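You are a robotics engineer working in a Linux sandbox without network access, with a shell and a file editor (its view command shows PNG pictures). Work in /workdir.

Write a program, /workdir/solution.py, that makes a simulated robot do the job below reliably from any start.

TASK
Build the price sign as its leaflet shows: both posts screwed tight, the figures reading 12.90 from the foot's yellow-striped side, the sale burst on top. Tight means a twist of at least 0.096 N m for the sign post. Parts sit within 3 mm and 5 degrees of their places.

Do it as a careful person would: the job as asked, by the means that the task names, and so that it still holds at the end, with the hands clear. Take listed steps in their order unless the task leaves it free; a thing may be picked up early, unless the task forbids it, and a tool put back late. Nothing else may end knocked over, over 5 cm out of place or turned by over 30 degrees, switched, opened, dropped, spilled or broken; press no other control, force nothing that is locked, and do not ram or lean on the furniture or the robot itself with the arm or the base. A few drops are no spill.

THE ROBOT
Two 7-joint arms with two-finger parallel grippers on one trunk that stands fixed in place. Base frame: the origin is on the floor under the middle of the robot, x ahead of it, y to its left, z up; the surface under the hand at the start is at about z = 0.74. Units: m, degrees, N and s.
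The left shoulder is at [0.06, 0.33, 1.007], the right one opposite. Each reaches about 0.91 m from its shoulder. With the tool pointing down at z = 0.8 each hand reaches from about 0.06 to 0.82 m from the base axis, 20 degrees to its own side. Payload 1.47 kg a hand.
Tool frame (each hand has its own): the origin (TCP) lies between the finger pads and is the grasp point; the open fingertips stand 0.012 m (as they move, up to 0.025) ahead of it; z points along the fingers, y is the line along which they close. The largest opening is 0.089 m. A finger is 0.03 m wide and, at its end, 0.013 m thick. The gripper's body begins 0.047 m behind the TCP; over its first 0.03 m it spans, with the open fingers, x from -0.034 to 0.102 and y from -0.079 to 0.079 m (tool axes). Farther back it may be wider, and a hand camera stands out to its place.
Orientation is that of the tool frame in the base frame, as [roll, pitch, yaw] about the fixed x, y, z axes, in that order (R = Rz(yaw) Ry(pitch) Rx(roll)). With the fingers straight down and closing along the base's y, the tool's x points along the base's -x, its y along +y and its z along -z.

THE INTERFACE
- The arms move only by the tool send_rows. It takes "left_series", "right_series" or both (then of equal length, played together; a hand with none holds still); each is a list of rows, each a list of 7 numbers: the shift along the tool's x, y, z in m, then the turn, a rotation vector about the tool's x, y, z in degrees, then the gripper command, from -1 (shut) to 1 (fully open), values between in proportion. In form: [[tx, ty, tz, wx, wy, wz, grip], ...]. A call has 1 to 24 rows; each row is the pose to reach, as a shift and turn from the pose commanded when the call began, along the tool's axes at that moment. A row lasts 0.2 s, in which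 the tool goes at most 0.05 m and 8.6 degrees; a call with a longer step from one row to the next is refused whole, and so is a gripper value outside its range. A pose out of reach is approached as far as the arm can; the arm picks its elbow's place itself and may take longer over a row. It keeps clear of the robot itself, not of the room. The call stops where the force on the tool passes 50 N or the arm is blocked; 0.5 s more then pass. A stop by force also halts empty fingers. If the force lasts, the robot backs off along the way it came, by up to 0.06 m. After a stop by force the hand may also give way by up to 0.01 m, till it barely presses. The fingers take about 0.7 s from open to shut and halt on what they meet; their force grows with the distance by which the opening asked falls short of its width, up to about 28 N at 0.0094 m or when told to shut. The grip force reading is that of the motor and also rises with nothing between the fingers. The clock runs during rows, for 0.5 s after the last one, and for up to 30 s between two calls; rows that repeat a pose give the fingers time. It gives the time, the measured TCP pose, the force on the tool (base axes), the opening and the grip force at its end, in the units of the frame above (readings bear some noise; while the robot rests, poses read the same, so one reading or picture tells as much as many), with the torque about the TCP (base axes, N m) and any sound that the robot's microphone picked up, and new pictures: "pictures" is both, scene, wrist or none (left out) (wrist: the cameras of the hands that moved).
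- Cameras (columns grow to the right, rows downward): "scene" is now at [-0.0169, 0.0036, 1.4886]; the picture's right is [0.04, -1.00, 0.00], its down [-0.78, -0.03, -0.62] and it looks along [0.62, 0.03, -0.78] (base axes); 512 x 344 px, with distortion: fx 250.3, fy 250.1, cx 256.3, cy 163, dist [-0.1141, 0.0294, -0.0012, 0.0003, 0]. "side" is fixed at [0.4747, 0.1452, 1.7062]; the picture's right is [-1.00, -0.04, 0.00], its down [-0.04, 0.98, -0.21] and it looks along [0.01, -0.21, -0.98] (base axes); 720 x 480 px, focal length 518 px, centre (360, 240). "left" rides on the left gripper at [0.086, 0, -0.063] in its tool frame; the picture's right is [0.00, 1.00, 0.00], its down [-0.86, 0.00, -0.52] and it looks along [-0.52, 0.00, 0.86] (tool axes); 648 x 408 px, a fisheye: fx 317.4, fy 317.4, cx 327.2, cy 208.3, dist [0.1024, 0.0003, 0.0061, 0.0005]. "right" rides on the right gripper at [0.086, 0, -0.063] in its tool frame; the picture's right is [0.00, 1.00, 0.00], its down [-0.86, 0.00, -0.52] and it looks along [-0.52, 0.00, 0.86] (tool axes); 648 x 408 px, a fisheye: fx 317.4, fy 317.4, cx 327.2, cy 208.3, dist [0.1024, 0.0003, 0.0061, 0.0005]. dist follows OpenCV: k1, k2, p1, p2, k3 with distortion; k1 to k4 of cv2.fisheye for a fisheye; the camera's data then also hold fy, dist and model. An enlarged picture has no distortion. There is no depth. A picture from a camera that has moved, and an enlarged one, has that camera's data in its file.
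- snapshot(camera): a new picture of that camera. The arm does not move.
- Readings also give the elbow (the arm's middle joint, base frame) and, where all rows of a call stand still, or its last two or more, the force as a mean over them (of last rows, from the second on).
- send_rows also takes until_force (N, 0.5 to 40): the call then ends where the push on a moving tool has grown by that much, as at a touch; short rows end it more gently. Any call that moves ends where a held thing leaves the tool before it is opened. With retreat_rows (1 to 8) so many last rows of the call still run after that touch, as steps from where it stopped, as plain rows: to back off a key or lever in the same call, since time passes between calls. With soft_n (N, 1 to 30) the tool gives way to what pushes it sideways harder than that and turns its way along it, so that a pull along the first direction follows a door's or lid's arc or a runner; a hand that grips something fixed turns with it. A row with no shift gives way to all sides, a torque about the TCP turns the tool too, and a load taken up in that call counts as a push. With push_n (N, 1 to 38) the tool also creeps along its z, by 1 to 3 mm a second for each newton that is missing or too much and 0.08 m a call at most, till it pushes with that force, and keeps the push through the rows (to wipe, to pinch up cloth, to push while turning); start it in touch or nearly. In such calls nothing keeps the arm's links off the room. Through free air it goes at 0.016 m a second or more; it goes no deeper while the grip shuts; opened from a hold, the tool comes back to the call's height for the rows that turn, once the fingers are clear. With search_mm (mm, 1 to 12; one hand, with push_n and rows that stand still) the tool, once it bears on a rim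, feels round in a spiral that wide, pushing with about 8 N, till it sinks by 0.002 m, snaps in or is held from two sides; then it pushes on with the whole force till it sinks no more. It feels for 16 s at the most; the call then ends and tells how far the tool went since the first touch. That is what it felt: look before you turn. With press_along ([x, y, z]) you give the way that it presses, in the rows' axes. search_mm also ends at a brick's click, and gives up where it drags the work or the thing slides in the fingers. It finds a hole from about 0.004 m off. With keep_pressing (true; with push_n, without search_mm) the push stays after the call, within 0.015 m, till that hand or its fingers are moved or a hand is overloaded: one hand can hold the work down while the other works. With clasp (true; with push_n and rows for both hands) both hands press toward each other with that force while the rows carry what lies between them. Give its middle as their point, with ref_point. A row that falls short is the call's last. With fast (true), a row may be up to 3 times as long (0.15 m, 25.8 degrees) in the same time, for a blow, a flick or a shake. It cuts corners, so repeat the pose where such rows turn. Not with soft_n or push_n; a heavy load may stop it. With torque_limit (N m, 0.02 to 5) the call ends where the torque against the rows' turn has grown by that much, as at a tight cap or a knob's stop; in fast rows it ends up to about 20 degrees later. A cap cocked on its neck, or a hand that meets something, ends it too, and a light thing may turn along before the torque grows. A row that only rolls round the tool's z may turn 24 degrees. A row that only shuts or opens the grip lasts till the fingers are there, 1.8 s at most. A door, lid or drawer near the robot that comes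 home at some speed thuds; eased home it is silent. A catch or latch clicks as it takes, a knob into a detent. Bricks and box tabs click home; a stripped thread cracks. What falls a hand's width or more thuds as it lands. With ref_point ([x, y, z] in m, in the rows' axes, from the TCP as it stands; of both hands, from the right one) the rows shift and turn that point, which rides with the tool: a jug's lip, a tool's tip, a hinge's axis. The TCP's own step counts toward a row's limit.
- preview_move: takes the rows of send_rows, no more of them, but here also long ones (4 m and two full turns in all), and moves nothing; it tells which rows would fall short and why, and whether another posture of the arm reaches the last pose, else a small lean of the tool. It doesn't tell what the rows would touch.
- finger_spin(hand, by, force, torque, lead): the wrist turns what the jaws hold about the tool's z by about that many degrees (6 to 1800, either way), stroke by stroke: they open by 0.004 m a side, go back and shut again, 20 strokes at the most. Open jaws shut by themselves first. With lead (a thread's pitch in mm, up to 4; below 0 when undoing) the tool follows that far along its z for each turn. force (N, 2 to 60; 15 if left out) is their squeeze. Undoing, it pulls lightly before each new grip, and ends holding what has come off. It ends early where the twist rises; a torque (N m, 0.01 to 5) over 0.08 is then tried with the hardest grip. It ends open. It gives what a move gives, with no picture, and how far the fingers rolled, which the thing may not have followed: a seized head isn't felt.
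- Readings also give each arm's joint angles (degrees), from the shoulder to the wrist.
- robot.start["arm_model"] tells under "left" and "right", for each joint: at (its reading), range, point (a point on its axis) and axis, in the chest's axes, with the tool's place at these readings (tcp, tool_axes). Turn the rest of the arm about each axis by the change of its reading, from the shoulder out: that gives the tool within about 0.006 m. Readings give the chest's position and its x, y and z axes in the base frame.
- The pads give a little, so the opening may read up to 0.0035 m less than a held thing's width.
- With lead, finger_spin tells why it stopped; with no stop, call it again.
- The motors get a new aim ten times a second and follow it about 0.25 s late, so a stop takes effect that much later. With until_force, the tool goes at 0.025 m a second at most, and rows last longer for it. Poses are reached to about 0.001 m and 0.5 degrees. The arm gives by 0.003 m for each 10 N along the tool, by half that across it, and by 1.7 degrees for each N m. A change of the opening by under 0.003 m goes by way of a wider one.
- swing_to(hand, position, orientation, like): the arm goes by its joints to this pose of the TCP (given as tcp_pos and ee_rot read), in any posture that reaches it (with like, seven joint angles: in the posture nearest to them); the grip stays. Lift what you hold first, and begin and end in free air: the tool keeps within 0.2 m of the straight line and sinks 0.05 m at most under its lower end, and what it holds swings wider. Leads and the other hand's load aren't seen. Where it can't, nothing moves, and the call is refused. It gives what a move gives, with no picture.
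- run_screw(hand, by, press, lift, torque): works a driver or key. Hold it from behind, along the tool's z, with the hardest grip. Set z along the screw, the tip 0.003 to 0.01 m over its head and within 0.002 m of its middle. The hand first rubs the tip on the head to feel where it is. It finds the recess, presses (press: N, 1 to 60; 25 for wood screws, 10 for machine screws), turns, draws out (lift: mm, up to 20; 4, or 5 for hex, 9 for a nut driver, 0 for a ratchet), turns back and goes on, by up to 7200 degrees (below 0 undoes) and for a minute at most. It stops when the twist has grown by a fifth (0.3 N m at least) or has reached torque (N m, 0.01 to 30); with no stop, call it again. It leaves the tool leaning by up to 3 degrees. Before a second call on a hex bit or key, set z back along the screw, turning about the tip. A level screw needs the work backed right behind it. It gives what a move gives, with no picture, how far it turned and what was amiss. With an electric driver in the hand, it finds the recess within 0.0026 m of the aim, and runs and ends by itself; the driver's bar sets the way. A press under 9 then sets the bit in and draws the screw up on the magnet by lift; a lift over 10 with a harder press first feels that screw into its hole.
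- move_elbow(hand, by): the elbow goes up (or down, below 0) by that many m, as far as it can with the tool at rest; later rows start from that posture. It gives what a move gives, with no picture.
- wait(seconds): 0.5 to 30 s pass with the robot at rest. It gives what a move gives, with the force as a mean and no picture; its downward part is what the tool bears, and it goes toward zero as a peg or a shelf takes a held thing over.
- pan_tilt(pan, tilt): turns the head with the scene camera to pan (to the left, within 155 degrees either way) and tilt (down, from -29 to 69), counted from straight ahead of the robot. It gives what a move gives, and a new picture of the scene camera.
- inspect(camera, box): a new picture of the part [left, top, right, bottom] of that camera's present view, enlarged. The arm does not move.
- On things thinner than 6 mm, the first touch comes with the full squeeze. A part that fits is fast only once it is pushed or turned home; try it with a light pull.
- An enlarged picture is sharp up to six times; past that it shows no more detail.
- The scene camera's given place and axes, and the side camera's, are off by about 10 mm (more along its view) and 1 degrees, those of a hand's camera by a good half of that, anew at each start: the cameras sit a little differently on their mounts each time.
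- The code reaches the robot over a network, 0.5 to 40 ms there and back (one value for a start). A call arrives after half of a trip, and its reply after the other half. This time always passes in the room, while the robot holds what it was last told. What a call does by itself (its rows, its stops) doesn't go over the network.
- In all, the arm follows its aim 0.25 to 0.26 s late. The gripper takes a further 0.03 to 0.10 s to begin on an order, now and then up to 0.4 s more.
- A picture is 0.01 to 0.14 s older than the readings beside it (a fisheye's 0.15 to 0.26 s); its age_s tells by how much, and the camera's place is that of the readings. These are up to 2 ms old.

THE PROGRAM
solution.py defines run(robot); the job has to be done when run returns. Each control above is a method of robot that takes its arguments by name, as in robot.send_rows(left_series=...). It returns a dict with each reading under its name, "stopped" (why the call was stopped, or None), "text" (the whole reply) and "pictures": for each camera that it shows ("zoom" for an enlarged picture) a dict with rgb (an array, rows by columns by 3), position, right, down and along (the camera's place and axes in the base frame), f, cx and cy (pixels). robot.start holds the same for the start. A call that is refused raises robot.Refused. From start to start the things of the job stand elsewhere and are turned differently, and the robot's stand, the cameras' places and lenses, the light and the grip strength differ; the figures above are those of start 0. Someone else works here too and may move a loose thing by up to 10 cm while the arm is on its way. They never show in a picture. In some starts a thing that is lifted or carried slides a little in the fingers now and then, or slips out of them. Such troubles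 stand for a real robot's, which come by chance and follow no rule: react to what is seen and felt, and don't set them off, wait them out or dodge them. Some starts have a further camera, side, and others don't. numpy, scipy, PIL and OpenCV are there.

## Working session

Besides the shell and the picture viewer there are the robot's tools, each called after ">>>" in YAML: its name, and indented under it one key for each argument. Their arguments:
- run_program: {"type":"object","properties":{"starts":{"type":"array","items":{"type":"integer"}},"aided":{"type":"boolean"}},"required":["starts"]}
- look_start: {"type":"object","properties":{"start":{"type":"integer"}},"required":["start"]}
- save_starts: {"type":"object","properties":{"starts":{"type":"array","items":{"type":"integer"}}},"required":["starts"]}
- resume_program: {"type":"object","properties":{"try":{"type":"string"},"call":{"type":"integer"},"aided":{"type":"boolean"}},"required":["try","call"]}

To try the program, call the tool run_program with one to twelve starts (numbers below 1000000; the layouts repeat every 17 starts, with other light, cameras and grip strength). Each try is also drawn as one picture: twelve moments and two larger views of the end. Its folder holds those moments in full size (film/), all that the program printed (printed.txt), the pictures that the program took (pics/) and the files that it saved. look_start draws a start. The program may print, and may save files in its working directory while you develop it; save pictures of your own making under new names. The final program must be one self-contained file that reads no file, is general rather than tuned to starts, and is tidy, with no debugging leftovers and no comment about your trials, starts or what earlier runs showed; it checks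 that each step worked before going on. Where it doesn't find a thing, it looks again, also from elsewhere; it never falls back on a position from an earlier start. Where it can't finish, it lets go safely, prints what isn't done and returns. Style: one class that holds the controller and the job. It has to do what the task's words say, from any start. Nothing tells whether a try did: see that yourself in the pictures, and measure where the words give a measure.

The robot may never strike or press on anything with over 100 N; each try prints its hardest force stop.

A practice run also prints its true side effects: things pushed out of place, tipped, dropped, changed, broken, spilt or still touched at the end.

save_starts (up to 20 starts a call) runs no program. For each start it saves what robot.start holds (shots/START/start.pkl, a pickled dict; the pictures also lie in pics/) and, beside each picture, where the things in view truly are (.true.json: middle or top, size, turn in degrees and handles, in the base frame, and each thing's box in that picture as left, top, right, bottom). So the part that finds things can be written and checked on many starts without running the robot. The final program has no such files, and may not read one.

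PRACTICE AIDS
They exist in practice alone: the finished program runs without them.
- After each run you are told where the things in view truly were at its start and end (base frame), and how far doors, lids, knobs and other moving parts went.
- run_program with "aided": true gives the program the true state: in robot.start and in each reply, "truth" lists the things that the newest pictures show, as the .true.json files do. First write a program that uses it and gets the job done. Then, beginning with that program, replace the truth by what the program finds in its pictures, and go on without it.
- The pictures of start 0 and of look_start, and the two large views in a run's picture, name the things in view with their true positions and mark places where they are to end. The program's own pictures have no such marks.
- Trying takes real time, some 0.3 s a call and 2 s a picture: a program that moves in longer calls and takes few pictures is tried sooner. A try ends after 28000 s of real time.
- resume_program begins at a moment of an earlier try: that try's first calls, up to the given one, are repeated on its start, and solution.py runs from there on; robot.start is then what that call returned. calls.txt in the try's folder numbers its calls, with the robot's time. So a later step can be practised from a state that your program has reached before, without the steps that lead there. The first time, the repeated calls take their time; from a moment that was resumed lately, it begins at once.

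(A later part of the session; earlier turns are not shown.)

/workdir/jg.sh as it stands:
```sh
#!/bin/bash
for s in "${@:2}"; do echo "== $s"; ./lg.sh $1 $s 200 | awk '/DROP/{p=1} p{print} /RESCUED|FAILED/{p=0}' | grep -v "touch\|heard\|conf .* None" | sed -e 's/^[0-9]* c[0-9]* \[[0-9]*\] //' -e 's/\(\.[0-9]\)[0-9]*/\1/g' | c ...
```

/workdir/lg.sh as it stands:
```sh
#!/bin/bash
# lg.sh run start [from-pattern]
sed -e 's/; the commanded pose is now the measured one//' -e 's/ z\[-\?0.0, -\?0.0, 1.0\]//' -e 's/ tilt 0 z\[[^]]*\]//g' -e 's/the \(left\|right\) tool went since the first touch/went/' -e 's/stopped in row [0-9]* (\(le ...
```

```bash
cd /workdir && grep -h "pair of posts" runs/021_*/log.txt | cut -c1-150; ./jg.sh 21 0 2
```

```text
8 c28 [3] likely pair of posts [(0.78, [435, 176, 786])]
71 c96 [8] likely pair of posts [(0.78, [429, 166, 786]), (0.43, [428, 109, 786])]
82 c105 [9] exam 3 pair of posts l True 3 share 0.85 [429.2 167.9 740. ] yaw -134.9 z[-0.0, 0.0, 1.0] 
8 c27 [3] likely pair of posts [(0.74, [414, 230, 786])]
74 c96 [8] likely pair of posts [(0.75, [430, 238, 786]), (0.43, [401, 169, 786])]
85 c105 [9] exam 3 pair of posts l True 3 share 0.94 [429.6 238.3 740. ] yaw -134.9 z[-0.0, 0.0, 1.0] 
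8 c30 [3] likely pair of posts [(0.77, [465, 214, 786])]
82 c100 [8] likely pair of posts [(0.75, [465, 203, 786]), (0.42, [449, 137, 786])]
96 c109 [9] exam 3 pair of posts l True 3 share 0.94 [464.8 202.7 740. ] yaw -135.0 z[0.0, 0.0, 1.0] 
8 c26 [3] likely pair of posts [(0.41, [518, 200, 786])]
83 c93 [8] likely pair of posts [(0.4, [471, 187, 786]), (0.4, [518, 134, 786])]
94 c102 [8] exam 3 pair of posts l True 3 share 0.89 [535.3 202.9 740. ] yaw -134.6 z[-0.0, 0.0, 1.0] 
== 0
DROP tile1 [525.5 2.8 869.8] yaw -26.5 z[-0.0, 0.0, 1.0]
likely tile1 [(0.8, [326, 101, 758]), (0.5, [614, 387, 758])]
exam 6 tile1 r True 3 share 0.8 [301.8 117.2 758. ] yaw 55.3 z[-1.0, 0.0, 0.0] | err [0.1 0.1 0. ] 7.3 tilt 90 z[0.7, 0.7]
SLIDE tile1 ('left', array([ 42.4, -42.4, -0. ]), 'lean nan') from [326.1 103.1 758. ]
exam 7 tile1 l True 3 share 0.6 [318.1 101.8 758. ] yaw 72.1 z[-1.0, 0.0, -0.0] | err [0.8 0.8 0. ] 23.1 tilt 90 z[0.7, 0.7]
SLIDE tile1 ('left', array([ 21.2, -21.2, -0. ]), 'lean nan') from [342.8 88.8 758. ]
exam 8 tile1 l True 3 share 0.8 [328.6 91.6 758. ] yaw 65.3 z[-1.0, 0.0, -0.0] | err [0.4 0.6 0. ] 2.3 tilt 90 z[0.7, 0.7]
SLIDE tile1 ('left', array([ 37.5, -65. , -0. ]), 'lean nan') from [353.4 78.6 758. ]
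exam 9 tile1 l True 3 share 0.5 [326.1 57.9 742.3] yaw 61.2 z[0.0, 1.0, 0.0] | err [-0.3 -0.6 0.3] 0.2 tilt 90 z[0.7, 0.7]
TAKE tile1 left cost 26.6 rest [412.9 7.2 742.2] yaw 75.2 z[0.0, 1.0, 0.0] side lean 90
MISHAP the fingers missed the tile
exam 10 tile1 l True 3 share 0.6 [328.3 57.7 742.4] yaw 60.1 z[0.0, 1.0, 0.0] | err [-0.6 -0.3 2.6] -0.9 tilt 90 z[0.7, 0.7] <<<<<
TAKE tile1 left cost 26.7 rest [412.9 7.2 742.2] yaw 75.2 z[0.0, 1.0, 0.0] side lean 90
MISHAP the fingers missed the tile
exam 11 tile1 l True 3 share 0.5 [328.9 58.2 742.3] yaw 60.8 z[0.0, 1.0, 0.0] | err [0.3 0.6 0.3] -0.2 tilt 90 z[0.7, 0.7]
TAKE tile1 left cost 26.5 rest [412.9 7.2 742.2] yaw 75.2 z[0.0, 1.0, 0.0] side lean 90
! send_rows ['stops so far: 1, the hardest at 50 N', ': the force on the tool passed its limit at 50 N (the readings are from after the stop); the commanded pose is 
MISHAP the fingers missed the tile
! send_rows ['stops so far: 1, the hardest at 50 N']
! send_rows ['stops so far: 1, the hardest at 50 N']
! send_rows ['stops so far: 1, the hardest at 50 N']
! swing_to ['stops so far: 1, the hardest at 50 N']
! send_rows ['stops so far: 1, the hardest at 50 N']
! send_rows ['stops so far: 1, the hardest at 50 N']
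! swing_to ['stops so far: 1, the hardest at 50 N']
! send_rows ['stops so far: 1, the hardest at 50 N']
! send_rows ['stops so far: 1, the hardest at 50 N']
! swing_to ['stops so far: 1, the hardest at 50 N']
! send_rows ['stops so far: 1, the hardest at 50 N']
exam 12 tile1 l True 3 share 0.5 [309.9 80.6 742.3] yaw 52.3 z[0.0, 1.0, 0.0] | err [0. 0.5 0.3] 0.3 tilt 90 z[0.7, 0.7]
TAKE tile1 left cost 26.5 rest [412.9 7.2 742.2] yaw 75.2 z[0.0, 1.0, 0.0] side lean 90
! send_rows ['stops so far: 1, the hardest at 50 N']
! swing_to ['stops so far: 1, the hardest at 50 N']
! send_rows ['stops so far: 1, the hardest at 50 N']
! send_rows ['stops so far: 1, the hardest at 50 N']
! send_rows ['stops so far: 1, the hardest at 50 N']
! send_rows ['stops so far: 1, the hardest at 50 N']
! send_rows ['stops so far: 1, the hardest at 50 N']
! send_rows ['stops so far: 1, the hardest at 50 N']
! send_rows ['stops so far: 1, the hardest at 50 N']
! send_rows ['stops so far: 1, the hardest at 50 N']
! send_rows ['stops so far: 2, the hardest at 50 N', ': the force on the tool passed its limit at 50 N (the readings are from after the stop); the commanded pose is 
MISHAP the fingers missed the tile
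! send_rows ['stops so far: 2, the hardest at 50 N']
! send_rows ['stops so far: 2, the hardest at 50 N']
! send_rows ['stops so far: 2, the hardest at 50 N']
! swing_to ['stops so far: 2, the hardest at 50 N']
! send_rows ['stops so far: 2, the hardest at 50 N']
! send_rows ['stops so far: 2, the hardest at 50 N']
! swing_to ['stops so far: 2, the hardest at 50 N']
! send_rows ['stops so far: 2, the hardest at 50 N']
! send_rows ['stops so far: 2, the hardest at 50 N']
! swing_to ['stops so far: 2, the hardest at 50 N']
! send_rows ['stops so far: 2, the hardest at 50 N']
exam 13 tile1 l True 3 share 0.5 [289.9 93.2 742.3] yaw 54.9 z[0.0, 1.0, 0.0] | err [-0.1 0.2 0.3] -0.1 tilt 90 z[0.7, 0.7]
TAKE tile1 left cost 26.7 rest [412.9 7.2 742.2] yaw 75.2 z[0.0, 1.0, 0.0] side lean 90
! send_rows ['stops so far: 2, the hardest at 50 N']
! swing_to ['stops so far: 2, the hardest at 50 N']
! send_rows ['stops so far: 2, the hardest at 50 N']
! send_rows ['stops so far: 2, the hardest at 50 N']
! send_rows ['stops so far: 2, the hardest at 50 N']
! send_rows ['stops so far: 2, the hardest at 50 N']
! send_rows ['stops so far: 2, the hardest at 50 N']
! send_rows ['stops so far: 2, the hardest at 50 N']
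MISHAP the fingers missed the tile
! send_rows ['stops so far: 2, the hardest at 50 N']
! send_rows ['stops so far: 2, the hardest at 50 N']
! send_rows ['stops so far: 2, the hardest at 50 N']
! swing_to ['stops so far: 2, the hardest at 50 N']
! send_rows ['stops so far: 2, the hardest at 50 N']
! send_rows ['stops so far: 2, the hardest at 50 N']
! send_rows ['stops so far: 2, the hardest at 50 N']
! swing_to ['stops so far: 2, the hardest at 50 N']
! send_rows ['stops so far: 2, the hardest at 50 N']
! swing_to ['stops so far: 2, the hardest at 50 N']
! send_rows ['stops so far: 2, the hardest at 50 N']
exam 14 tile1 l True 3 share 0.6 [276.1 100.9 742.3] yaw 58.0 z[0.0, 1.0, 0.0] | err [-0.2 0. 0.3] 1.0 tilt 90 z[0.7, 0.7]
! swing_to ['stops so far: 2, the hardest at 50 N']
! send_rows ['stops so far: 2, the hardest at 50 N']
TAKE tile1 right cost 26.8 rest [412.9 7.2 742.2] yaw 75.2 z[0.0, 1.0, 0.0] side lean 90
! send_rows ['stops so far: 2, the hardest at 50 N']
! swing_to ['stops so far: 2, the hardest at 50 N']
! send_rows ['stops so far: 2, the hardest at 50 N']
! send_rows ['stops so far: 2, the hardest at 50 N']
! send_rows ['stops so far: 2, the hardest at 50 N']
! send_rows ['stops so far: 2, the hardest at 50 N']
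! send_rows ['stops so far: 2, the hardest at 50 N']
! send_rows ['stops so far: 2, the hardest at 50 N']
! send_rows ['stops so far: 3, the hardest at 50 N', ': the force on the tool passed its limit at 50 N (the readings are from after the stop); the commanded pose is 
MISHAP the fingers missed the tile
! send_rows ['stops so far: 3, the hardest at 50 N']
! send_rows ['stops so far: 3, the hardest at 50 N']
! send_rows ['stops so far: 3, the hardest at 50 N']
! swing_to ['stops so far: 3, the hardest at 50 N']
! send_rows ['stops so far: 3, the hardest at 50 N']
! send_rows ['stops so far: 3, the hardest at 50 N']
! swing_to ['stops so far: 3, the hardest at 50 N']
! send_rows ['stops so far: 3, the hardest at 50 N']
! swing_to ['stops so far: 3, the hardest at 50 N']
! send_rows ['stops so far: 3, the hardest at 50 N']
exam 15 tile1 r True 3 share 0.7 [250. 109.9 742.3] yaw 60.3 z[0.0, 1.0, 0.0] | err [0.3 0.1 0.3] 0.3 tilt 90 z[0.7, 0.7]
! swing_to ['stops so far: 3, the hardest at 50 N']
! send_rows ['stops so far: 3, the hardest at 50 N']
TAKE tile1 left cost 16.7 rest [412.4 -78.1 748. ] yaw 135.2 side lean 70
! send_rows ['stops so far: 3, the hardest at 50 N']
! swing_to ['stops so far: 3, the hardest at 50 N']
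! send_rows ['stops so far: 3, the hardest at 50 N']
! send_rows ['stops so far: 3, the hardest at 50 N']
! send_rows ['stops so far: 3, the hardest at 50 N']
! send_rows ['stops so far: 3, the hardest at 50 N']
! send_rows ['stops so far: 3, the hardest at 50 N']
! send_rows ['stops so far: 3, the hardest at 50 N']
! send_rows ['stops so far: 3, the hardest at 50 N']
! send_rows ['stops so far: 3, the hardest at 50 N']
! swing_to ['stops so far: 3, the hardest at 50 N']
! send_rows ['stops so far: 3, the hardest at 50 N']
! send_rows ['stops so far: 3, the hardest at 50 N']
gauge 16 tile1 True share 0.9 [-0. 0. -2.4] [-0.5 -0. -0. ] | err [-0.3 0.1 -1.7] 0.2 tilt 1 z[0.7, 0.8]
! send_rows ['stops so far: 3, the hardest at 50 N']
! send_rows ['stops so far: 3, the hardest at 50 N']
! send_rows ['stops so far: 3, the hardest at 50 N']
! send_rows ['stops so far: 3, the hardest at 50 N']
! send_rows ['stops so far: 3, the hardest at 50 N']
lower tile1 True off [-0.3 -0.6 -2.1]
! send_rows ['stops so far: 3, the hardest at 50 N']
! send_rows ['stops so far: 3, the hardest at 50 N']
! send_rows ['stops so far: 3, the hardest at 50 N']
! send_rows ['stops so far: 3, the hardest at 50 N']
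! swing_to ['stops so far: 3, the hardest at 50 N']
! send_rows ['stops so far: 3, the hardest at 50 N']
! send_rows ['stops so far: 3, the hardest at 50 N']
! send_rows ['stops so far: 3, the hardest at 50 N']
! swing_to ['stops so far: 3, the hardest at 50 N']
! send_rows ['stops so far: 3, the hardest at 50 N']
exam 17 tile1 l True 2 share 0.9 [412.8 -78. 748. ] yaw 135.2 z[-0.0, -0.0, 1.0] | err [ 0.1 0.4 -0. ] 0.2
RESCUED tile1 10
DROP burst [619.5 -4.8 873.9] yaw 102.0 z[0.0, -0.1, 0.9]
! send_rows ['stops so far: 3, the hardest at 50 N']
! send_rows ['stops so far: 3, the hardest at 50 N']
! send_rows ['stops so far: 3, the hardest at 50 N']
! send_rows ['stops so far: 3, the hardest at 50 N']
! send_rows ['stops so far: 3, the hardest at 50 N']
! swing_to ['stops so far: 3, the hardest at 50 N']
! send_rows ['stops so far: 3, the hardest at 50 N']
likely burst [(0.6, [570, -23, 758]), (0.5, [511, -36, 758])]
! swing_to ['stops so far: 3, the hardest at 50 N']
! send_rows ['stops so far: 3, the hardest at 50 N']
! send_rows ['stops so far: 3, the hardest at 50 N']
! swing_to ['stops so far: 3, the hardest at 50 N']
! send_rows ['stops so far: 3, the hardest at 50 N']
! swing_to ['stops so far: 3, the hardest at 50 N']
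! send_rows ['stops so far: 3, the hardest at 50 N']
exam 19 burst r True 3 share 0.9 [638.1 -6.2 757.4] yaw -74.8 z[-0.1, 0.9, -0.0] | err [-0.1 0.6 0. ] 0.2 tilt 94 z[0.7, 0.7]
SLIDE burst ('left', array([ 51.9, -30.1, -0. ]), 'lean nan') from [575.9 -22.4 753. ]
! swing_to ['stops so far: 3, the hardest at 50 N']
! send_rows ['stops so far: 3, the hardest at 50 N']
! send_rows ['stops so far: 3, the hardest at 50 N']
! swing_to ['stops so far: 3, the hardest at 50 N']
! send_rows ['stops so far: 3, the hardest at 50 N']
! send_rows ['stops so far: 3, the hardest at 50 N']
! send_rows ['stops so far: 3, the hardest at 50 N']
! send_rows ['stops so far: 3, the hardest at 50 N']
! send_rows ['stops so far: 3, the hardest at 50 N']
! send_rows ['stops so far: 3, the hardest at 50 N']
! send_rows ['stops so far: 3, the hardest at 50 N']
! send_rows ['stops so far: 3, the hardest at 50 N']
! send_rows ['stops so far: 3, the hardest at 50 N']
! swing_to ['stops so far: 3, the hardest at 50 N']
! send_rows ['stops so far: 3, the hardest at 50 N']
! send_rows ['stops so far: 3, the hardest at 50 N']
! swing_to ['stops so far: 3, the hardest at 50 N']
! send_rows ['stops so far: 3, the hardest at 50 N']
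! swing_to ['stops so far: 3, the hardest at 50 N']
! send_rows ['stops so far: 3, the hardest at 50 N']
exam 20 burst l True 3 share 0.9 [638.1 -6.2 757.8] yaw -74.5 z[-0.1, 0.9, -0.0] | err [-0.1 0.2 0.4] 0.5 tilt 94 z[0.7, 0.7]
! swing_to ['stops so far: 3, the hardest at 50 N']
! send_rows ['stops so far: 3, the hardest at 50 N']
TAKE burst right cost 15.4 rest [ 712.1 -101.5 748. ] yaw 135.3 side lean 40
! send_rows ['stops so far: 3, the hardest at 50 N']
! swing_to ['stops so far: 3, the hardest at 50 N']
! send_rows ['stops so far: 3, the hardest at 50 N']
! send_rows ['stops so far: 3, the hardest at 50 N']
! send_rows ['stops so far: 3, the hardest at 50 N']
! send_rows ['stops so far: 3, the hardest at 50 N']
! send_rows ['stops so far: 3, the hardest at 50 N']
! send_rows ['stops so far: 3, the hardest at 50 N']
! send_rows ['stops so far: 3, the hardest at 50 N']
! swing_to ['stops so far: 3, the hardest at 50 N']
! send_rows ['stops so far: 3, the hardest at 50 N']
! send_rows ['stops so far: 3, the hardest at 50 N']
gauge 21 burst True share 0.7 [0. 1.8 0.4] [ 2. -0. -0.] | err [-0.5 0. 0.7] 0.2 tilt 1 z[0.8, 0.9]
! send_rows ['stops so far: 3, the hardest at 50 N']
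! send_rows ['stops so far: 3, the hardest at 50 N']
! send_rows ['stops so far: 3, the hardest at 50 N']
! send_rows ['stops so far: 3, the hardest at 50 N']
lower burst True off [-0. -0.2 20.7]
! send_rows ['stops so far: 3, the hardest at 50 N']
! send_rows ['stops so far: 3, the hardest at 50 N']
! send_rows ['stops so far: 3, the hardest at 50 N']
! send_rows ['stops so far: 3, the hardest at 50 N']
! swing_to ['stops so far: 3, the hardest at 50 N']
! send_rows ['stops so far: 3, the hardest at 50 N']
! send_rows ['stops so far: 3, the hardest at 50 N']
! swing_to ['stops so far: 3, the hardest at 50 N']
! send_rows ['stops so far: 3, the hardest at 50 N']
exam 22 burst r True 2 share 0.9 [ 711.9 -102.5 748. ] yaw 135.3 z[0.0, 0.0, 1.0] | err [-0.2 0.3 0.3] 0.3 tilt 4 z[0.7, 0.8]
RESCUED burst 2
DROP rail [541.3 41.7 877.9] yaw 130.1 z[-0.0, -0.5, 0.8]
! send_rows ['stops so far: 3, the hardest at 50 N']
! send_rows ['stops so far: 3, the hardest at 50 N']
! send_rows ['stops so far: 3, the hardest at 50 N']
! send_rows ['stops so far: 3, the hardest at 50 N']
! send_rows ['stops so far: 3, the hardest at 50 N']
! swing_to ['stops so far: 3, the hardest at 50 N']
! send_rows ['stops so far: 3, the hardest at 50 N']
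likely rail [(0.9, [466, -29, 751]), (0.6, [493, -53, 751])]
! swing_to ['stops so far: 3, the hardest at 50 N']
! send_rows ['stops so far: 3, the hardest at 50 N']
! send_rows ['stops so far: 3, the hardest at 50 N']
! swing_to ['stops so far: 3, the hardest at 50 N']
! send_rows ['stops so far: 3, the hardest at 50 N']
! swing_to ['stops so far: 3, the hardest at 50 N']
! send_rows ['stops so far: 3, the hardest at 50 N']
exam 25 rail r True 3 share 0.9 [450.8 -42.3 750.8] yaw 139.8 z[-0.0, 1.0, -0.0] | err [ 0.4 -0.4 -0.2] -0.2 tilt 90 z[0.7, 0.7]
SLIDE rail ('left', array([ 72.4, -19.4, -0. ]), 'lean nan') from [463.4 -27.4 750.8]
! swing_to ['stops so far: 3, the hardest at 50 N']
! send_rows ['stops so far: 3, the hardest at 50 N']
! send_rows ['stops so far: 3, the hardest at 50 N']
! swing_to ['stops so far: 3, the hardest at 50 N']
! send_rows ['stops so far: 3, the hardest at 50 N']
! send_rows ['stops so far: 3, the hardest at 50 N']
! send_rows ['stops so far: 3, the hardest at 50 N']
! send_rows ['stops so far: 3, the hardest at 50 N']
< truncated lines 247-541 >
...e hardest at 50 N']
! swing_to ['stops so far: 3, the hardest at 50 N']
! send_rows ['stops so far: 3, the hardest at 50 N']
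! send_rows ['stops so far: 3, the hardest at 50 N']
! send_rows ['stops so far: 3, the hardest at 50 N']
! send_rows ['stops so far: 3, the hardest at 50 N']
! send_rows ['stops so far: 3, the hardest at 50 N']
! send_rows ['stops so far: 3, the hardest at 50 N']
! send_rows ['stops so far: 3, the hardest at 50 N']
! send_rows ['stops so far: 3, the hardest at 50 N']
! send_rows ['stops so far: 3, the hardest at 50 N']
! swing_to ['stops so far: 3, the hardest at 50 N']
! send_rows ['stops so far: 3, the hardest at 50 N']
! send_rows ['stops so far: 3, the hardest at 50 N']
! send_rows ['stops so far: 3, the hardest at 50 N']
! send_rows ['stops so far: 3, the hardest at 50 N']
! send_rows ['stops so far: 3, the hardest at 50 N']
! send_rows ['stops so far: 3, the hardest at 50 N']
! send_rows ['stops so far: 3, the hardest at 50 N']
! send_rows ['stops so far: 3, the hardest at 50 N']
! send_rows ['stops so far: 3, the hardest at 50 N']
lower post True off [ 0.3 -0.3 0.2]
! send_rows ['stops so far: 3, the hardest at 50 N']
! send_rows ['stops so far: 3, the hardest at 50 N']
! send_rows ['stops so far: 3, the hardest at 50 N']
! send_rows ['stops so far: 3, the hardest at 50 N']
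! swing_to ['stops so far: 3, the hardest at 50 N']
! send_rows ['stops so far: 3, the hardest at 50 N']
! send_rows ['stops so far: 3, the hardest at 50 N']
! swing_to ['stops so far: 3, the hardest at 50 N']
! send_rows ['stops so far: 3, the hardest at 50 N']
exam 54 post l True 2 share 0.8 [580.5 159.9 740. ] yaw 15.2 | err [0.7 0.7 0.5] 0.0
TAKE post left cost 5.0 rest [580. 160. 740.] yaw 15.2 firm lean 0
! send_rows ['stops so far: 3, the hardest at 50 N']
! swing_to ['stops so far: 3, the hardest at 50 N']
! send_rows ['stops so far: 3, the hardest at 50 N']
! send_rows ['stops so far: 3, the hardest at 50 N']
! send_rows ['stops so far: 3, the hardest at 50 N']
! send_rows ['stops so far: 3, the hardest at 50 N']
! send_rows ['stops so far: 3, the hardest at 50 N']
! send_rows ['stops so far: 3, the hardest at 50 N']
! send_rows ['stops so far: 3, the hardest at 50 N']
! send_rows ['stops so far: 3, the hardest at 50 N']
! send_rows ['stops so far: 3, the hardest at 50 N']
! send_rows ['stops so far: 3, the hardest at 50 N']
! swing_to ['stops so far: 3, the hardest at 50 N']
! send_rows ['stops so far: 3, the hardest at 50 N']
! send_rows ['stops so far: 3, the hardest at 50 N']
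! send_rows ['stops so far: 3, the hardest at 50 N']
! send_rows ['stops so far: 3, the hardest at 50 N']
! send_rows ['stops so far: 3, the hardest at 50 N']
! send_rows ['stops so far: 3, the hardest at 50 N']
lower post True off [ 0.1 -0.8 -0.4]
! send_rows ['stops so far: 3, the hardest at 50 N']
! send_rows ['stops so far: 3, the hardest at 50 N']
! send_rows ['stops so far: 3, the hardest at 50 N']
! send_rows ['stops so far: 3, the hardest at 50 N']
! swing_to ['stops so far: 3, the hardest at 50 N']
! send_rows ['stops so far: 3, the hardest at 50 N']
! send_rows ['stops so far: 3, the hardest at 50 N']
! swing_to ['stops so far: 3, the hardest at 50 N']
! send_rows ['stops so far: 3, the hardest at 50 N']
exam 55 post l True 2 share 0.7 [579.8 159.6 740. ] yaw 15.2 | err [0.9 0.4 0.5] 0.0
TAKE post left cost 5.0 rest [580. 160. 740.] yaw 15.2 firm lean 0
! send_rows ['stops so far: 3, the hardest at 50 N']
! swing_to ['stops so far: 3, the hardest at 50 N']
! send_rows ['stops so far: 3, the hardest at 50 N']
! send_rows ['stops so far: 3, the hardest at 50 N']
! send_rows ['stops so far: 3, the hardest at 50 N']
! send_rows ['stops so far: 3, the hardest at 50 N']
! send_rows ['stops so far: 3, the hardest at 50 N']
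! send_rows ['stops so far: 3, the hardest at 50 N']
! send_rows ['stops so far: 3, the hardest at 50 N']
! swing_to ['stops so far: 3, the hardest at 50 N']
! send_rows ['stops so far: 3, the hardest at 50 N']
! send_rows ['stops so far: 3, the hardest at 50 N']
! send_rows ['stops so far: 3, the hardest at 50 N']
! send_rows ['stops so far: 3, the hardest at 50 N']
! send_rows ['stops so far: 3, the hardest at 50 N']
! send_rows ['stops so far: 3, the hardest at 50 N']
! send_rows ['stops so far: 3, the hardest at 50 N']
lower post True off [-0. -0.5 0.4]
! send_rows ['stops so far: 3, the hardest at 50 N']
! send_rows ['stops so far: 3, the hardest at 50 N']
! send_rows ['stops so far: 3, the hardest at 50 N']
! send_rows ['stops so far: 3, the hardest at 50 N']
! swing_to ['stops so far: 3, the hardest at 50 N']
! send_rows ['stops so far: 3, the hardest at 50 N']
! send_rows ['stops so far: 3, the hardest at 50 N']
! swing_to ['stops so far: 3, the hardest at 50 N']
! send_rows ['stops so far: 3, the hardest at 50 N']
exam 56 post l True 2 share 0.8 [579.5 159.2 740. ] yaw 15.2 | err [0.6 0. 0.5] 0.0
TAKE post left cost 5.0 rest [580. 160. 740.] yaw 15.2 firm lean 0
! send_rows ['stops so far: 3, the hardest at 50 N']
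! swing_to ['stops so far: 3, the hardest at 50 N']
! send_rows ['stops so far: 3, the hardest at 50 N']
! send_rows ['stops so far: 3, the hardest at 50 N']
! send_rows ['stops so far: 3, the hardest at 50 N']
! send_rows ['stops so far: 3, the hardest at 50 N']
! send_rows ['stops so far: 3, the hardest at 50 N']
! send_rows ['stops so far: 3, the hardest at 50 N']
! swing_to ['stops so far: 3, the hardest at 50 N']
! send_rows ['stops so far: 3, the hardest at 50 N']
! send_rows ['stops so far: 3, the hardest at 50 N']
! send_rows ['stops so far: 3, the hardest at 50 N']
! send_rows ['stops so far: 3, the hardest at 50 N']
! send_rows ['stops so far: 3, the hardest at 50 N']
! send_rows ['stops so far: 3, the hardest at 50 N']
lower post True off [-0.2 -0.5 -0.4]
! send_rows ['stops so far: 3, the hardest at 50 N']
! send_rows ['stops so far: 3, the hardest at 50 N']
! send_rows ['stops so far: 3, the hardest at 50 N']
! send_rows ['stops so far: 3, the hardest at 50 N']
! swing_to ['stops so far: 3, the hardest at 50 N']
! send_rows ['stops so far: 3, the hardest at 50 N']
! send_rows ['stops so far: 3, the hardest at 50 N']
! swing_to ['stops so far: 3, the hardest at 50 N']
! send_rows ['stops so far: 3, the hardest at 50 N']
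exam 57 post l True 2 share 0.8 [579.8 159.6 740. ] yaw 15.2 | err [-0. 0.6 0.5] 0.0
TAKE post left cost 5.0 rest [580. 160. 740.] yaw 15.2 firm lean 0
! send_rows ['stops so far: 3, the hardest at 50 N']
! swing_to ['stops so far: 3, the hardest at 50 N']
! send_rows ['stops so far: 3, the hardest at 50 N']
! send_rows ['stops so far: 3, the hardest at 50 N']
! send_rows ['stops so far: 3, the hardest at 50 N']
! send_rows ['stops so far: 3, the hardest at 50 N']
! send_rows ['stops so far: 3, the hardest at 50 N']
! send_rows ['stops so far: 3, the hardest at 50 N']
! send_rows ['stops so far: 3, the hardest at 50 N']
! send_rows ['stops so far: 3, the hardest at 50 N']
! swing_to ['stops so far: 3, the hardest at 50 N']
! send_rows ['stops so far: 3, the hardest at 50 N']
! send_rows ['stops so far: 3, the hardest at 50 N']
! send_rows ['stops so far: 3, the hardest at 50 N']
! send_rows ['stops so far: 3, the hardest at 50 N']
! send_rows ['stops so far: 3, the hardest at 50 N']
! send_rows ['stops so far: 3, the hardest at 50 N']
! send_rows ['stops so far: 3, the hardest at 50 N']
lower post True off [ 0.6 -0.8 -0.4]
! send_rows ['stops so far: 3, the hardest at 50 N']
! send_rows ['stops so far: 3, the hardest at 50 N']
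! send_rows ['stops so far: 3, the hardest at 50 N']
! send_rows ['stops so far: 3, the hardest at 50 N']
! swing_to ['stops so far: 3, the hardest at 50 N']
! send_rows ['stops so far: 3, the hardest at 50 N']
! send_rows ['stops so far: 3, the hardest at 50 N']
! swing_to ['stops so far: 3, the hardest at 50 N']
! send_rows ['stops so far: 3, the hardest at 50 N']
exam 58 post l True 2 share 0.8 [580.8 159.5 740. ] yaw 15.2 | err [0.9 0.3 0.5] 0.0
TAKE post left cost 5.0 rest [580. 160. 740.] yaw 15.2 firm lean 0
! send_rows ['stops so far: 3, the hardest at 50 N']
! swing_to ['stops so far: 3, the hardest at 50 N']
! send_rows ['stops so far: 3, the hardest at 50 N']
! send_rows ['stops so far: 3, the hardest at 50 N']
! send_rows ['stops so far: 3, the hardest at 50 N']
! send_rows ['stops so far: 3, the hardest at 50 N']
! send_rows ['stops so far: 3, the hardest at 50 N']
! send_rows ['stops so far: 3, the hardest at 50 N']
! send_rows ['stops so far: 3, the hardest at 50 N']
! send_rows ['stops so far: 3, the hardest at 50 N']
! send_rows ['stops so far: 3, the hardest at 50 N']
! swing_to ['stops so far: 3, the hardest at 50 N']
! send_rows ['stops so far: 3, the hardest at 50 N']
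! send_rows ['stops so far: 3, the hardest at 50 N']
! send_rows ['stops so far: 3, the hardest at 50 N']
! send_rows ['stops so far: 3, the hardest at 50 N']
! send_rows ['stops so far: 3, the hardest at 50 N']
! send_rows ['stops so far: 3, the hardest at 50 N']
! send_rows ['stops so far: 3, the hardest at 50 N']
lower post True off [ 0.4 -0.3 -0.3]
! send_rows ['stops so far: 3, the hardest at 50 N']
! send_rows ['stops so far: 3, the hardest at 50 N']
! send_rows ['stops so far: 3, the hardest at 50 N']
! send_rows ['stops so far: 3, the hardest at 50 N']
! swing_to ['stops so far: 3, the hardest at 50 N']
! send_rows ['stops so far: 3, the hardest at 50 N']
! send_rows ['stops so far: 3, the hardest at 50 N']
! swing_to ['stops so far: 3, the hardest at 50 N']
! send_rows ['stops so far: 3, the hardest at 50 N']
exam 59 post l True 2 share 0.8 [580.3 159.8 740. ] yaw 15.2 | err [0.5 0.7 0.5] 0.0
TAKE post left cost 5.0 rest [580. 160. 740.] yaw 15.2 firm lean 0
! send_rows ['stops so far: 3, the hardest at 50 N']
! swing_to ['stops so far: 3, the hardest at 50 N']
! send_rows ['stops so far: 3, the hardest at 50 N']
! send_rows ['stops so far: 3, the hardest at 50 N']
! send_rows ['stops so far: 3, the hardest at 50 N']
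! send_rows ['stops so far: 3, the hardest at 50 N']
! send_rows ['stops so far: 3, the hardest at 50 N']
! send_rows ['stops so far: 3, the hardest at 50 N']
! send_rows ['stops so far: 3, the hardest at 50 N']
! swing_to ['stops so far: 3, the hardest at 50 N']
! send_rows ['stops so far: 3, the hardest at 50 N']
! send_rows ['stops so far: 3, the hardest at 50 N']
! send_rows ['stops so far: 3, the hardest at 50 N']
! send_rows ['stops so far: 3, the hardest at 50 N']
! send_rows ['stops so far: 3, the hardest at 50 N']
! send_rows ['stops so far: 3, the hardest at 50 N']
! send_rows ['stops so far: 3, the hardest at 50 N']
lower post True off [0.4 0.2 0.2]
! send_rows ['stops so far: 3, the hardest at 50 N']
! send_rows ['stops so far: 3, the hardest at 50 N']
! send_rows ['stops so far: 3, the hardest at 50 N']
! send_rows ['stops so far: 3, the hardest at 50 N']
! swing_to ['stops so far: 3, the hardest at 50 N']
! send_rows ['stops so far: 3, the hardest at 50 N']
! send_rows ['stops so far: 3, the hardest at 50 N']
! swing_to ['stops so far: 3, the hardest at 50 N']
! send_rows ['stops so far: 3, the hardest at 50 N']
exam 60 post l True 2 share 0.8 [580.3 160.3 740. ] yaw 15.2 | err [0.4 0.2 0.5] 0.0
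TAKE post left cost 5.0 rest [580. 160. 740.] yaw 15.2 firm lean 0
! send_rows ['stops so far: 3, the hardest at 50 N']
! swing_to ['stops so far: 3, the hardest at 50 N']
! send_rows ['stops so far: 3, the hardest at 50 N']
! send_rows ['stops so far: 3, the hardest at 50 N']
! send_rows ['stops so far: 3, the hardest at 50 N']
! send_rows ['stops so far: 3, the hardest at 50 N']
! send_rows ['stops so far: 3, the hardest at 50 N']
! send_rows ['stops so far: 3, the hardest at 50 N']
! send_rows ['stops so far: 3, the hardest at 50 N']
! send_rows ['stops so far: 3, the hardest at 50 N']
! swing_to ['stops so far: 3, the hardest at 50 N']
! send_rows ['stops so far: 3, the hardest at 50 N']
! send_rows ['stops so far: 3, the hardest at 50 N']
! send_rows ['stops so far: 3, the hardest at 50 N']
! send_rows ['stops so far: 3, the hardest at 50 N']
lower post True off [ 0.6 -0.3 0.3]
! send_rows ['stops so far: 3, the hardest at 50 N']
! send_rows ['stops so far: 3, the hardest at 50 N']
! send_rows ['stops so far: 3, the hardest at 50 N']
FAILED post rounds
== 2
DROP tile1 [455.3 55.9 840.8] yaw -28.9 z[-0.0, 0.0, 1.0]
likely tile1 [(0.8, [484, 95, 742]), (0.5, [643, 430, 758])]
exam 6 tile1 r True 3 share 0.7 [508.7 89.6 742.3] yaw 77.4 z[0.0, -1.0, -0.0] | err [-0.6 -0.3 0.3] 0.4 tilt 90 z[0.7, 0.7]
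SLIDE tile1 ('left', array([ 7.8, 29. , -0. ]), 'lean 0') from [481.4 95.7 742.3]
exam 7 tile1 l True 3 share 0.7 [515.2 108.8 742.3] yaw 77.9 z[-0.0, -1.0, -0.0] | err [-0.2 0.6 0.3] -0.1 tilt 90 z[0.7, 0.7]
TAKE tile1 left cost 14.8 rest [412.8 -6.7 748. ] yaw -44.9 side lean 60
! REFUSED swing_to it found no way there; nothing moved
gauge 8 tile1 True share 0.9 [-0. 0.4 -0.2] [ 0.6 -0. 0. ] | err [-0.1 0.3 0.4] -0.0
lower tile1 True off [0.9 0. 0.2]
exam 9 tile1 l True 2 share 0.9 [413.6 -7. 748. ] yaw -44.9 | err [ 0.5 0.4 -0. ] 0.1
RESCUED tile1 2
DROP burst [685.8 27. 852.9] yaw 123.2 z[-0.0, -0.0, 1.0]
likely burst [(0.7, [635, -3, 758]), (0.5, [582, -35, 758])]
exam 11 burst l True 3 share 0.8 [701.2 32.1 742. ] yaw -56.6 z[0.0, 1.0, -0.0] | err [0.4 0.7 0. ] 0.4 tilt 90 z[0.7, 0.7]
SLIDE burst ('left', array([-13. , 7.5, -0. ]), 'lean nan') from [647.4 -3.3 742. ]
exam 12 burst l True 3 share 0.8 [694. 36.2 742. ] yaw -56.8 z[0.0, 1.0, 0.0] | err [ 0. -0.2 0. ] 0.2 tilt 90 z[0.7, 0.7]
TAKE burst right cost 14.6 rest [711.3 -31. 748. ] yaw 135.3 side lean 50
! REFUSED swing_to it found no way there; nothing moved
! REFUSED swing_to it found no way there; nothing moved
UNREACHED right [692.8 -49.7 864.1] yaw -134.7 z[-0.7, 0.0, -0.6] [ 52. 38.5 -18.2 102.5 88.5 5.5 -77.8] [ 40.2 34.7 -20. 101. 101.5 24.3 72.1]
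MISHAP the right hand did not get there
gauge 13 burst True share 0.8 [-0. -1.3 0.4] [-0.4 0. -0. ] | err [ 0.5 0.2 -0.1] -0.9 tilt 90 z[0.7, 0.7]
lower burst True off [ 1. -0.2 0.7]
exam 14 burst r True 2 share 0.8 [604.1 21.8 742. ] yaw 15.3 z[0.0, 1.0, -0.0] | err [0.2 0.6 0. ] -0.7 tilt 90 z[0.7, 0.7]
TAKE burst right cost 14.9 rest [711.3 -31. 748. ] yaw 135.3 side lean 60
gauge 15 burst True share 0.7 [ 0. 0.1 -0.2] [ 1.4 -0. 0. ] | err [-0.2 1.3 0.3] -0.5
lower burst True off [-0.2 -0.2 0. ]
exam 16 burst r True 2 share 0.9 [711.9 -30.6 748. ] yaw 135.3 z[0.0, 0.0, 1.0] | err [0.4 0.1 0.4] 0.3 tilt 2 z[0.7, 0.8]
RESCUED burst 4
DROP rail [616.2 145.3 885.1] yaw 116.1 z[-0.0, -0.5, 0.8]
likely rail [(0.8, [605, 135, 776]), (0.5, [586, 164, 767])]
exam 19 rail l True 3 share 0.9 [605. 135.4 756. ] yaw 112.5 | err [ 0.4 -0.2 -0.5] 0.5
RESCUED rail 0
DROP post [495. 240. 813.3] yaw -169.1
likely post [(0.8, [482, 233, 798]), (0.5, [615, 417, 782])]
exam 21 post l True 3 share 0.9 [493.8 239.1 740. ] yaw -7.5 | err [-0.2 0.1 0.5] 0.0
FAILED post the post cannot be brought to its place
```

```bash
cd /workdir && ls -la && wc -l geo.py see.py ctl.py eye.py job.py devjob.py && ls runs | tail -20
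```

```text
total 228
drwxr-xr-x  9 agent agent  4096 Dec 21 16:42 .
drwxr-xr-x 22 root  root   4096 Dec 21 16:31 ..
drwxr-xr-x  2 agent agent  4096 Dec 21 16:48 __pycache__
-rw-r--r--  1 agent agent  8608 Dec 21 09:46 aid.py
-rw-r--r--  1 agent agent   700 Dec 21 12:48 build.py
-rw-r--r--  1 agent agent  6857 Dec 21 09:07 core.py
-rw-r--r--  1 agent agent  9700 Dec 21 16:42 ctl.py
-rw-r--r--  1 agent agent  3316 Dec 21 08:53 dev.py
-rw-r--r--  1 agent agent  6610 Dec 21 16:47 devjob.py
-rw-r--r--  1 agent agent   109 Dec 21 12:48 devstub.py
-rw-r--r--  1 agent agent  2481 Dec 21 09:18 devx.py
-rw-r--r--  1 agent agent  2216 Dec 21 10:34 dv.py
-rw-r--r--  1 agent agent   297 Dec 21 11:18 ed.py
-rw-r--r--  1 agent agent 19553 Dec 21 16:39 eye.py
-rw-r--r--  1 agent agent  2267 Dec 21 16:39 feas.py
-rw-r--r--  1 agent agent  1041 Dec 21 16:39 feas2.py
-rw-r--r--  1 agent agent 15539 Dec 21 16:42 geo.py
-rwxr-xr-x  1 agent agent   249 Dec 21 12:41 jg.sh
-rw-r--r--  1 agent agent 21877 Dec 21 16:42 job.py
-rw-r--r--  1 agent agent  2410 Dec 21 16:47 juggle.py
-rwxr-xr-x  1 agent agent   388 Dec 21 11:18 lg.sh
-rw-r--r--  1 agent agent   647 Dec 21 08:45 mont.py
drwxr-xr-x  2 agent agent  4096 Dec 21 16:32 my
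drwxr-xr-x  3 agent agent  4096 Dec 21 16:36 old
drwxr-xr-x  2 agent agent  4096 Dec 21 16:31 pics
-rw-r--r--  1 agent agent  1397 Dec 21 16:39 rp.py
drwxr-xr-x 68 agent agent  4096 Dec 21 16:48 runs
-rw-r--r--  1 agent agent 12689 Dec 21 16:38 see.py
drwxr-xr-x 19 agent agent  4096 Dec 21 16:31 shots
-rw-r--r--  1 agent agent   991 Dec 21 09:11 show.py
-rw-r--r--  1 agent agent   135 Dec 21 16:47 solution.py
drwxr-xr-x  3 agent agent  4096 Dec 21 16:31 start0
-rw-r--r--  1 agent agent  2879 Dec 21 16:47 t1.py
-rw-r--r--  1 agent agent   496 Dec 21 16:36 t2.py
-rw-r--r--  1 agent agent  5217 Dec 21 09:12 vis.py
  319 geo.py
  221 see.py
  191 ctl.py
  317 eye.py
  422 job.py
  107 devjob.py
 1577 total
016_start45
016_start50
017_start0
017_start2
017_start3
017_start5
018_start38
018_start39
018_start4
018_start41
018_start43
018_start45
018_start50
018_start8
019_start39
020_start39
021_start0
021_start2
021_start3
021_start8
```

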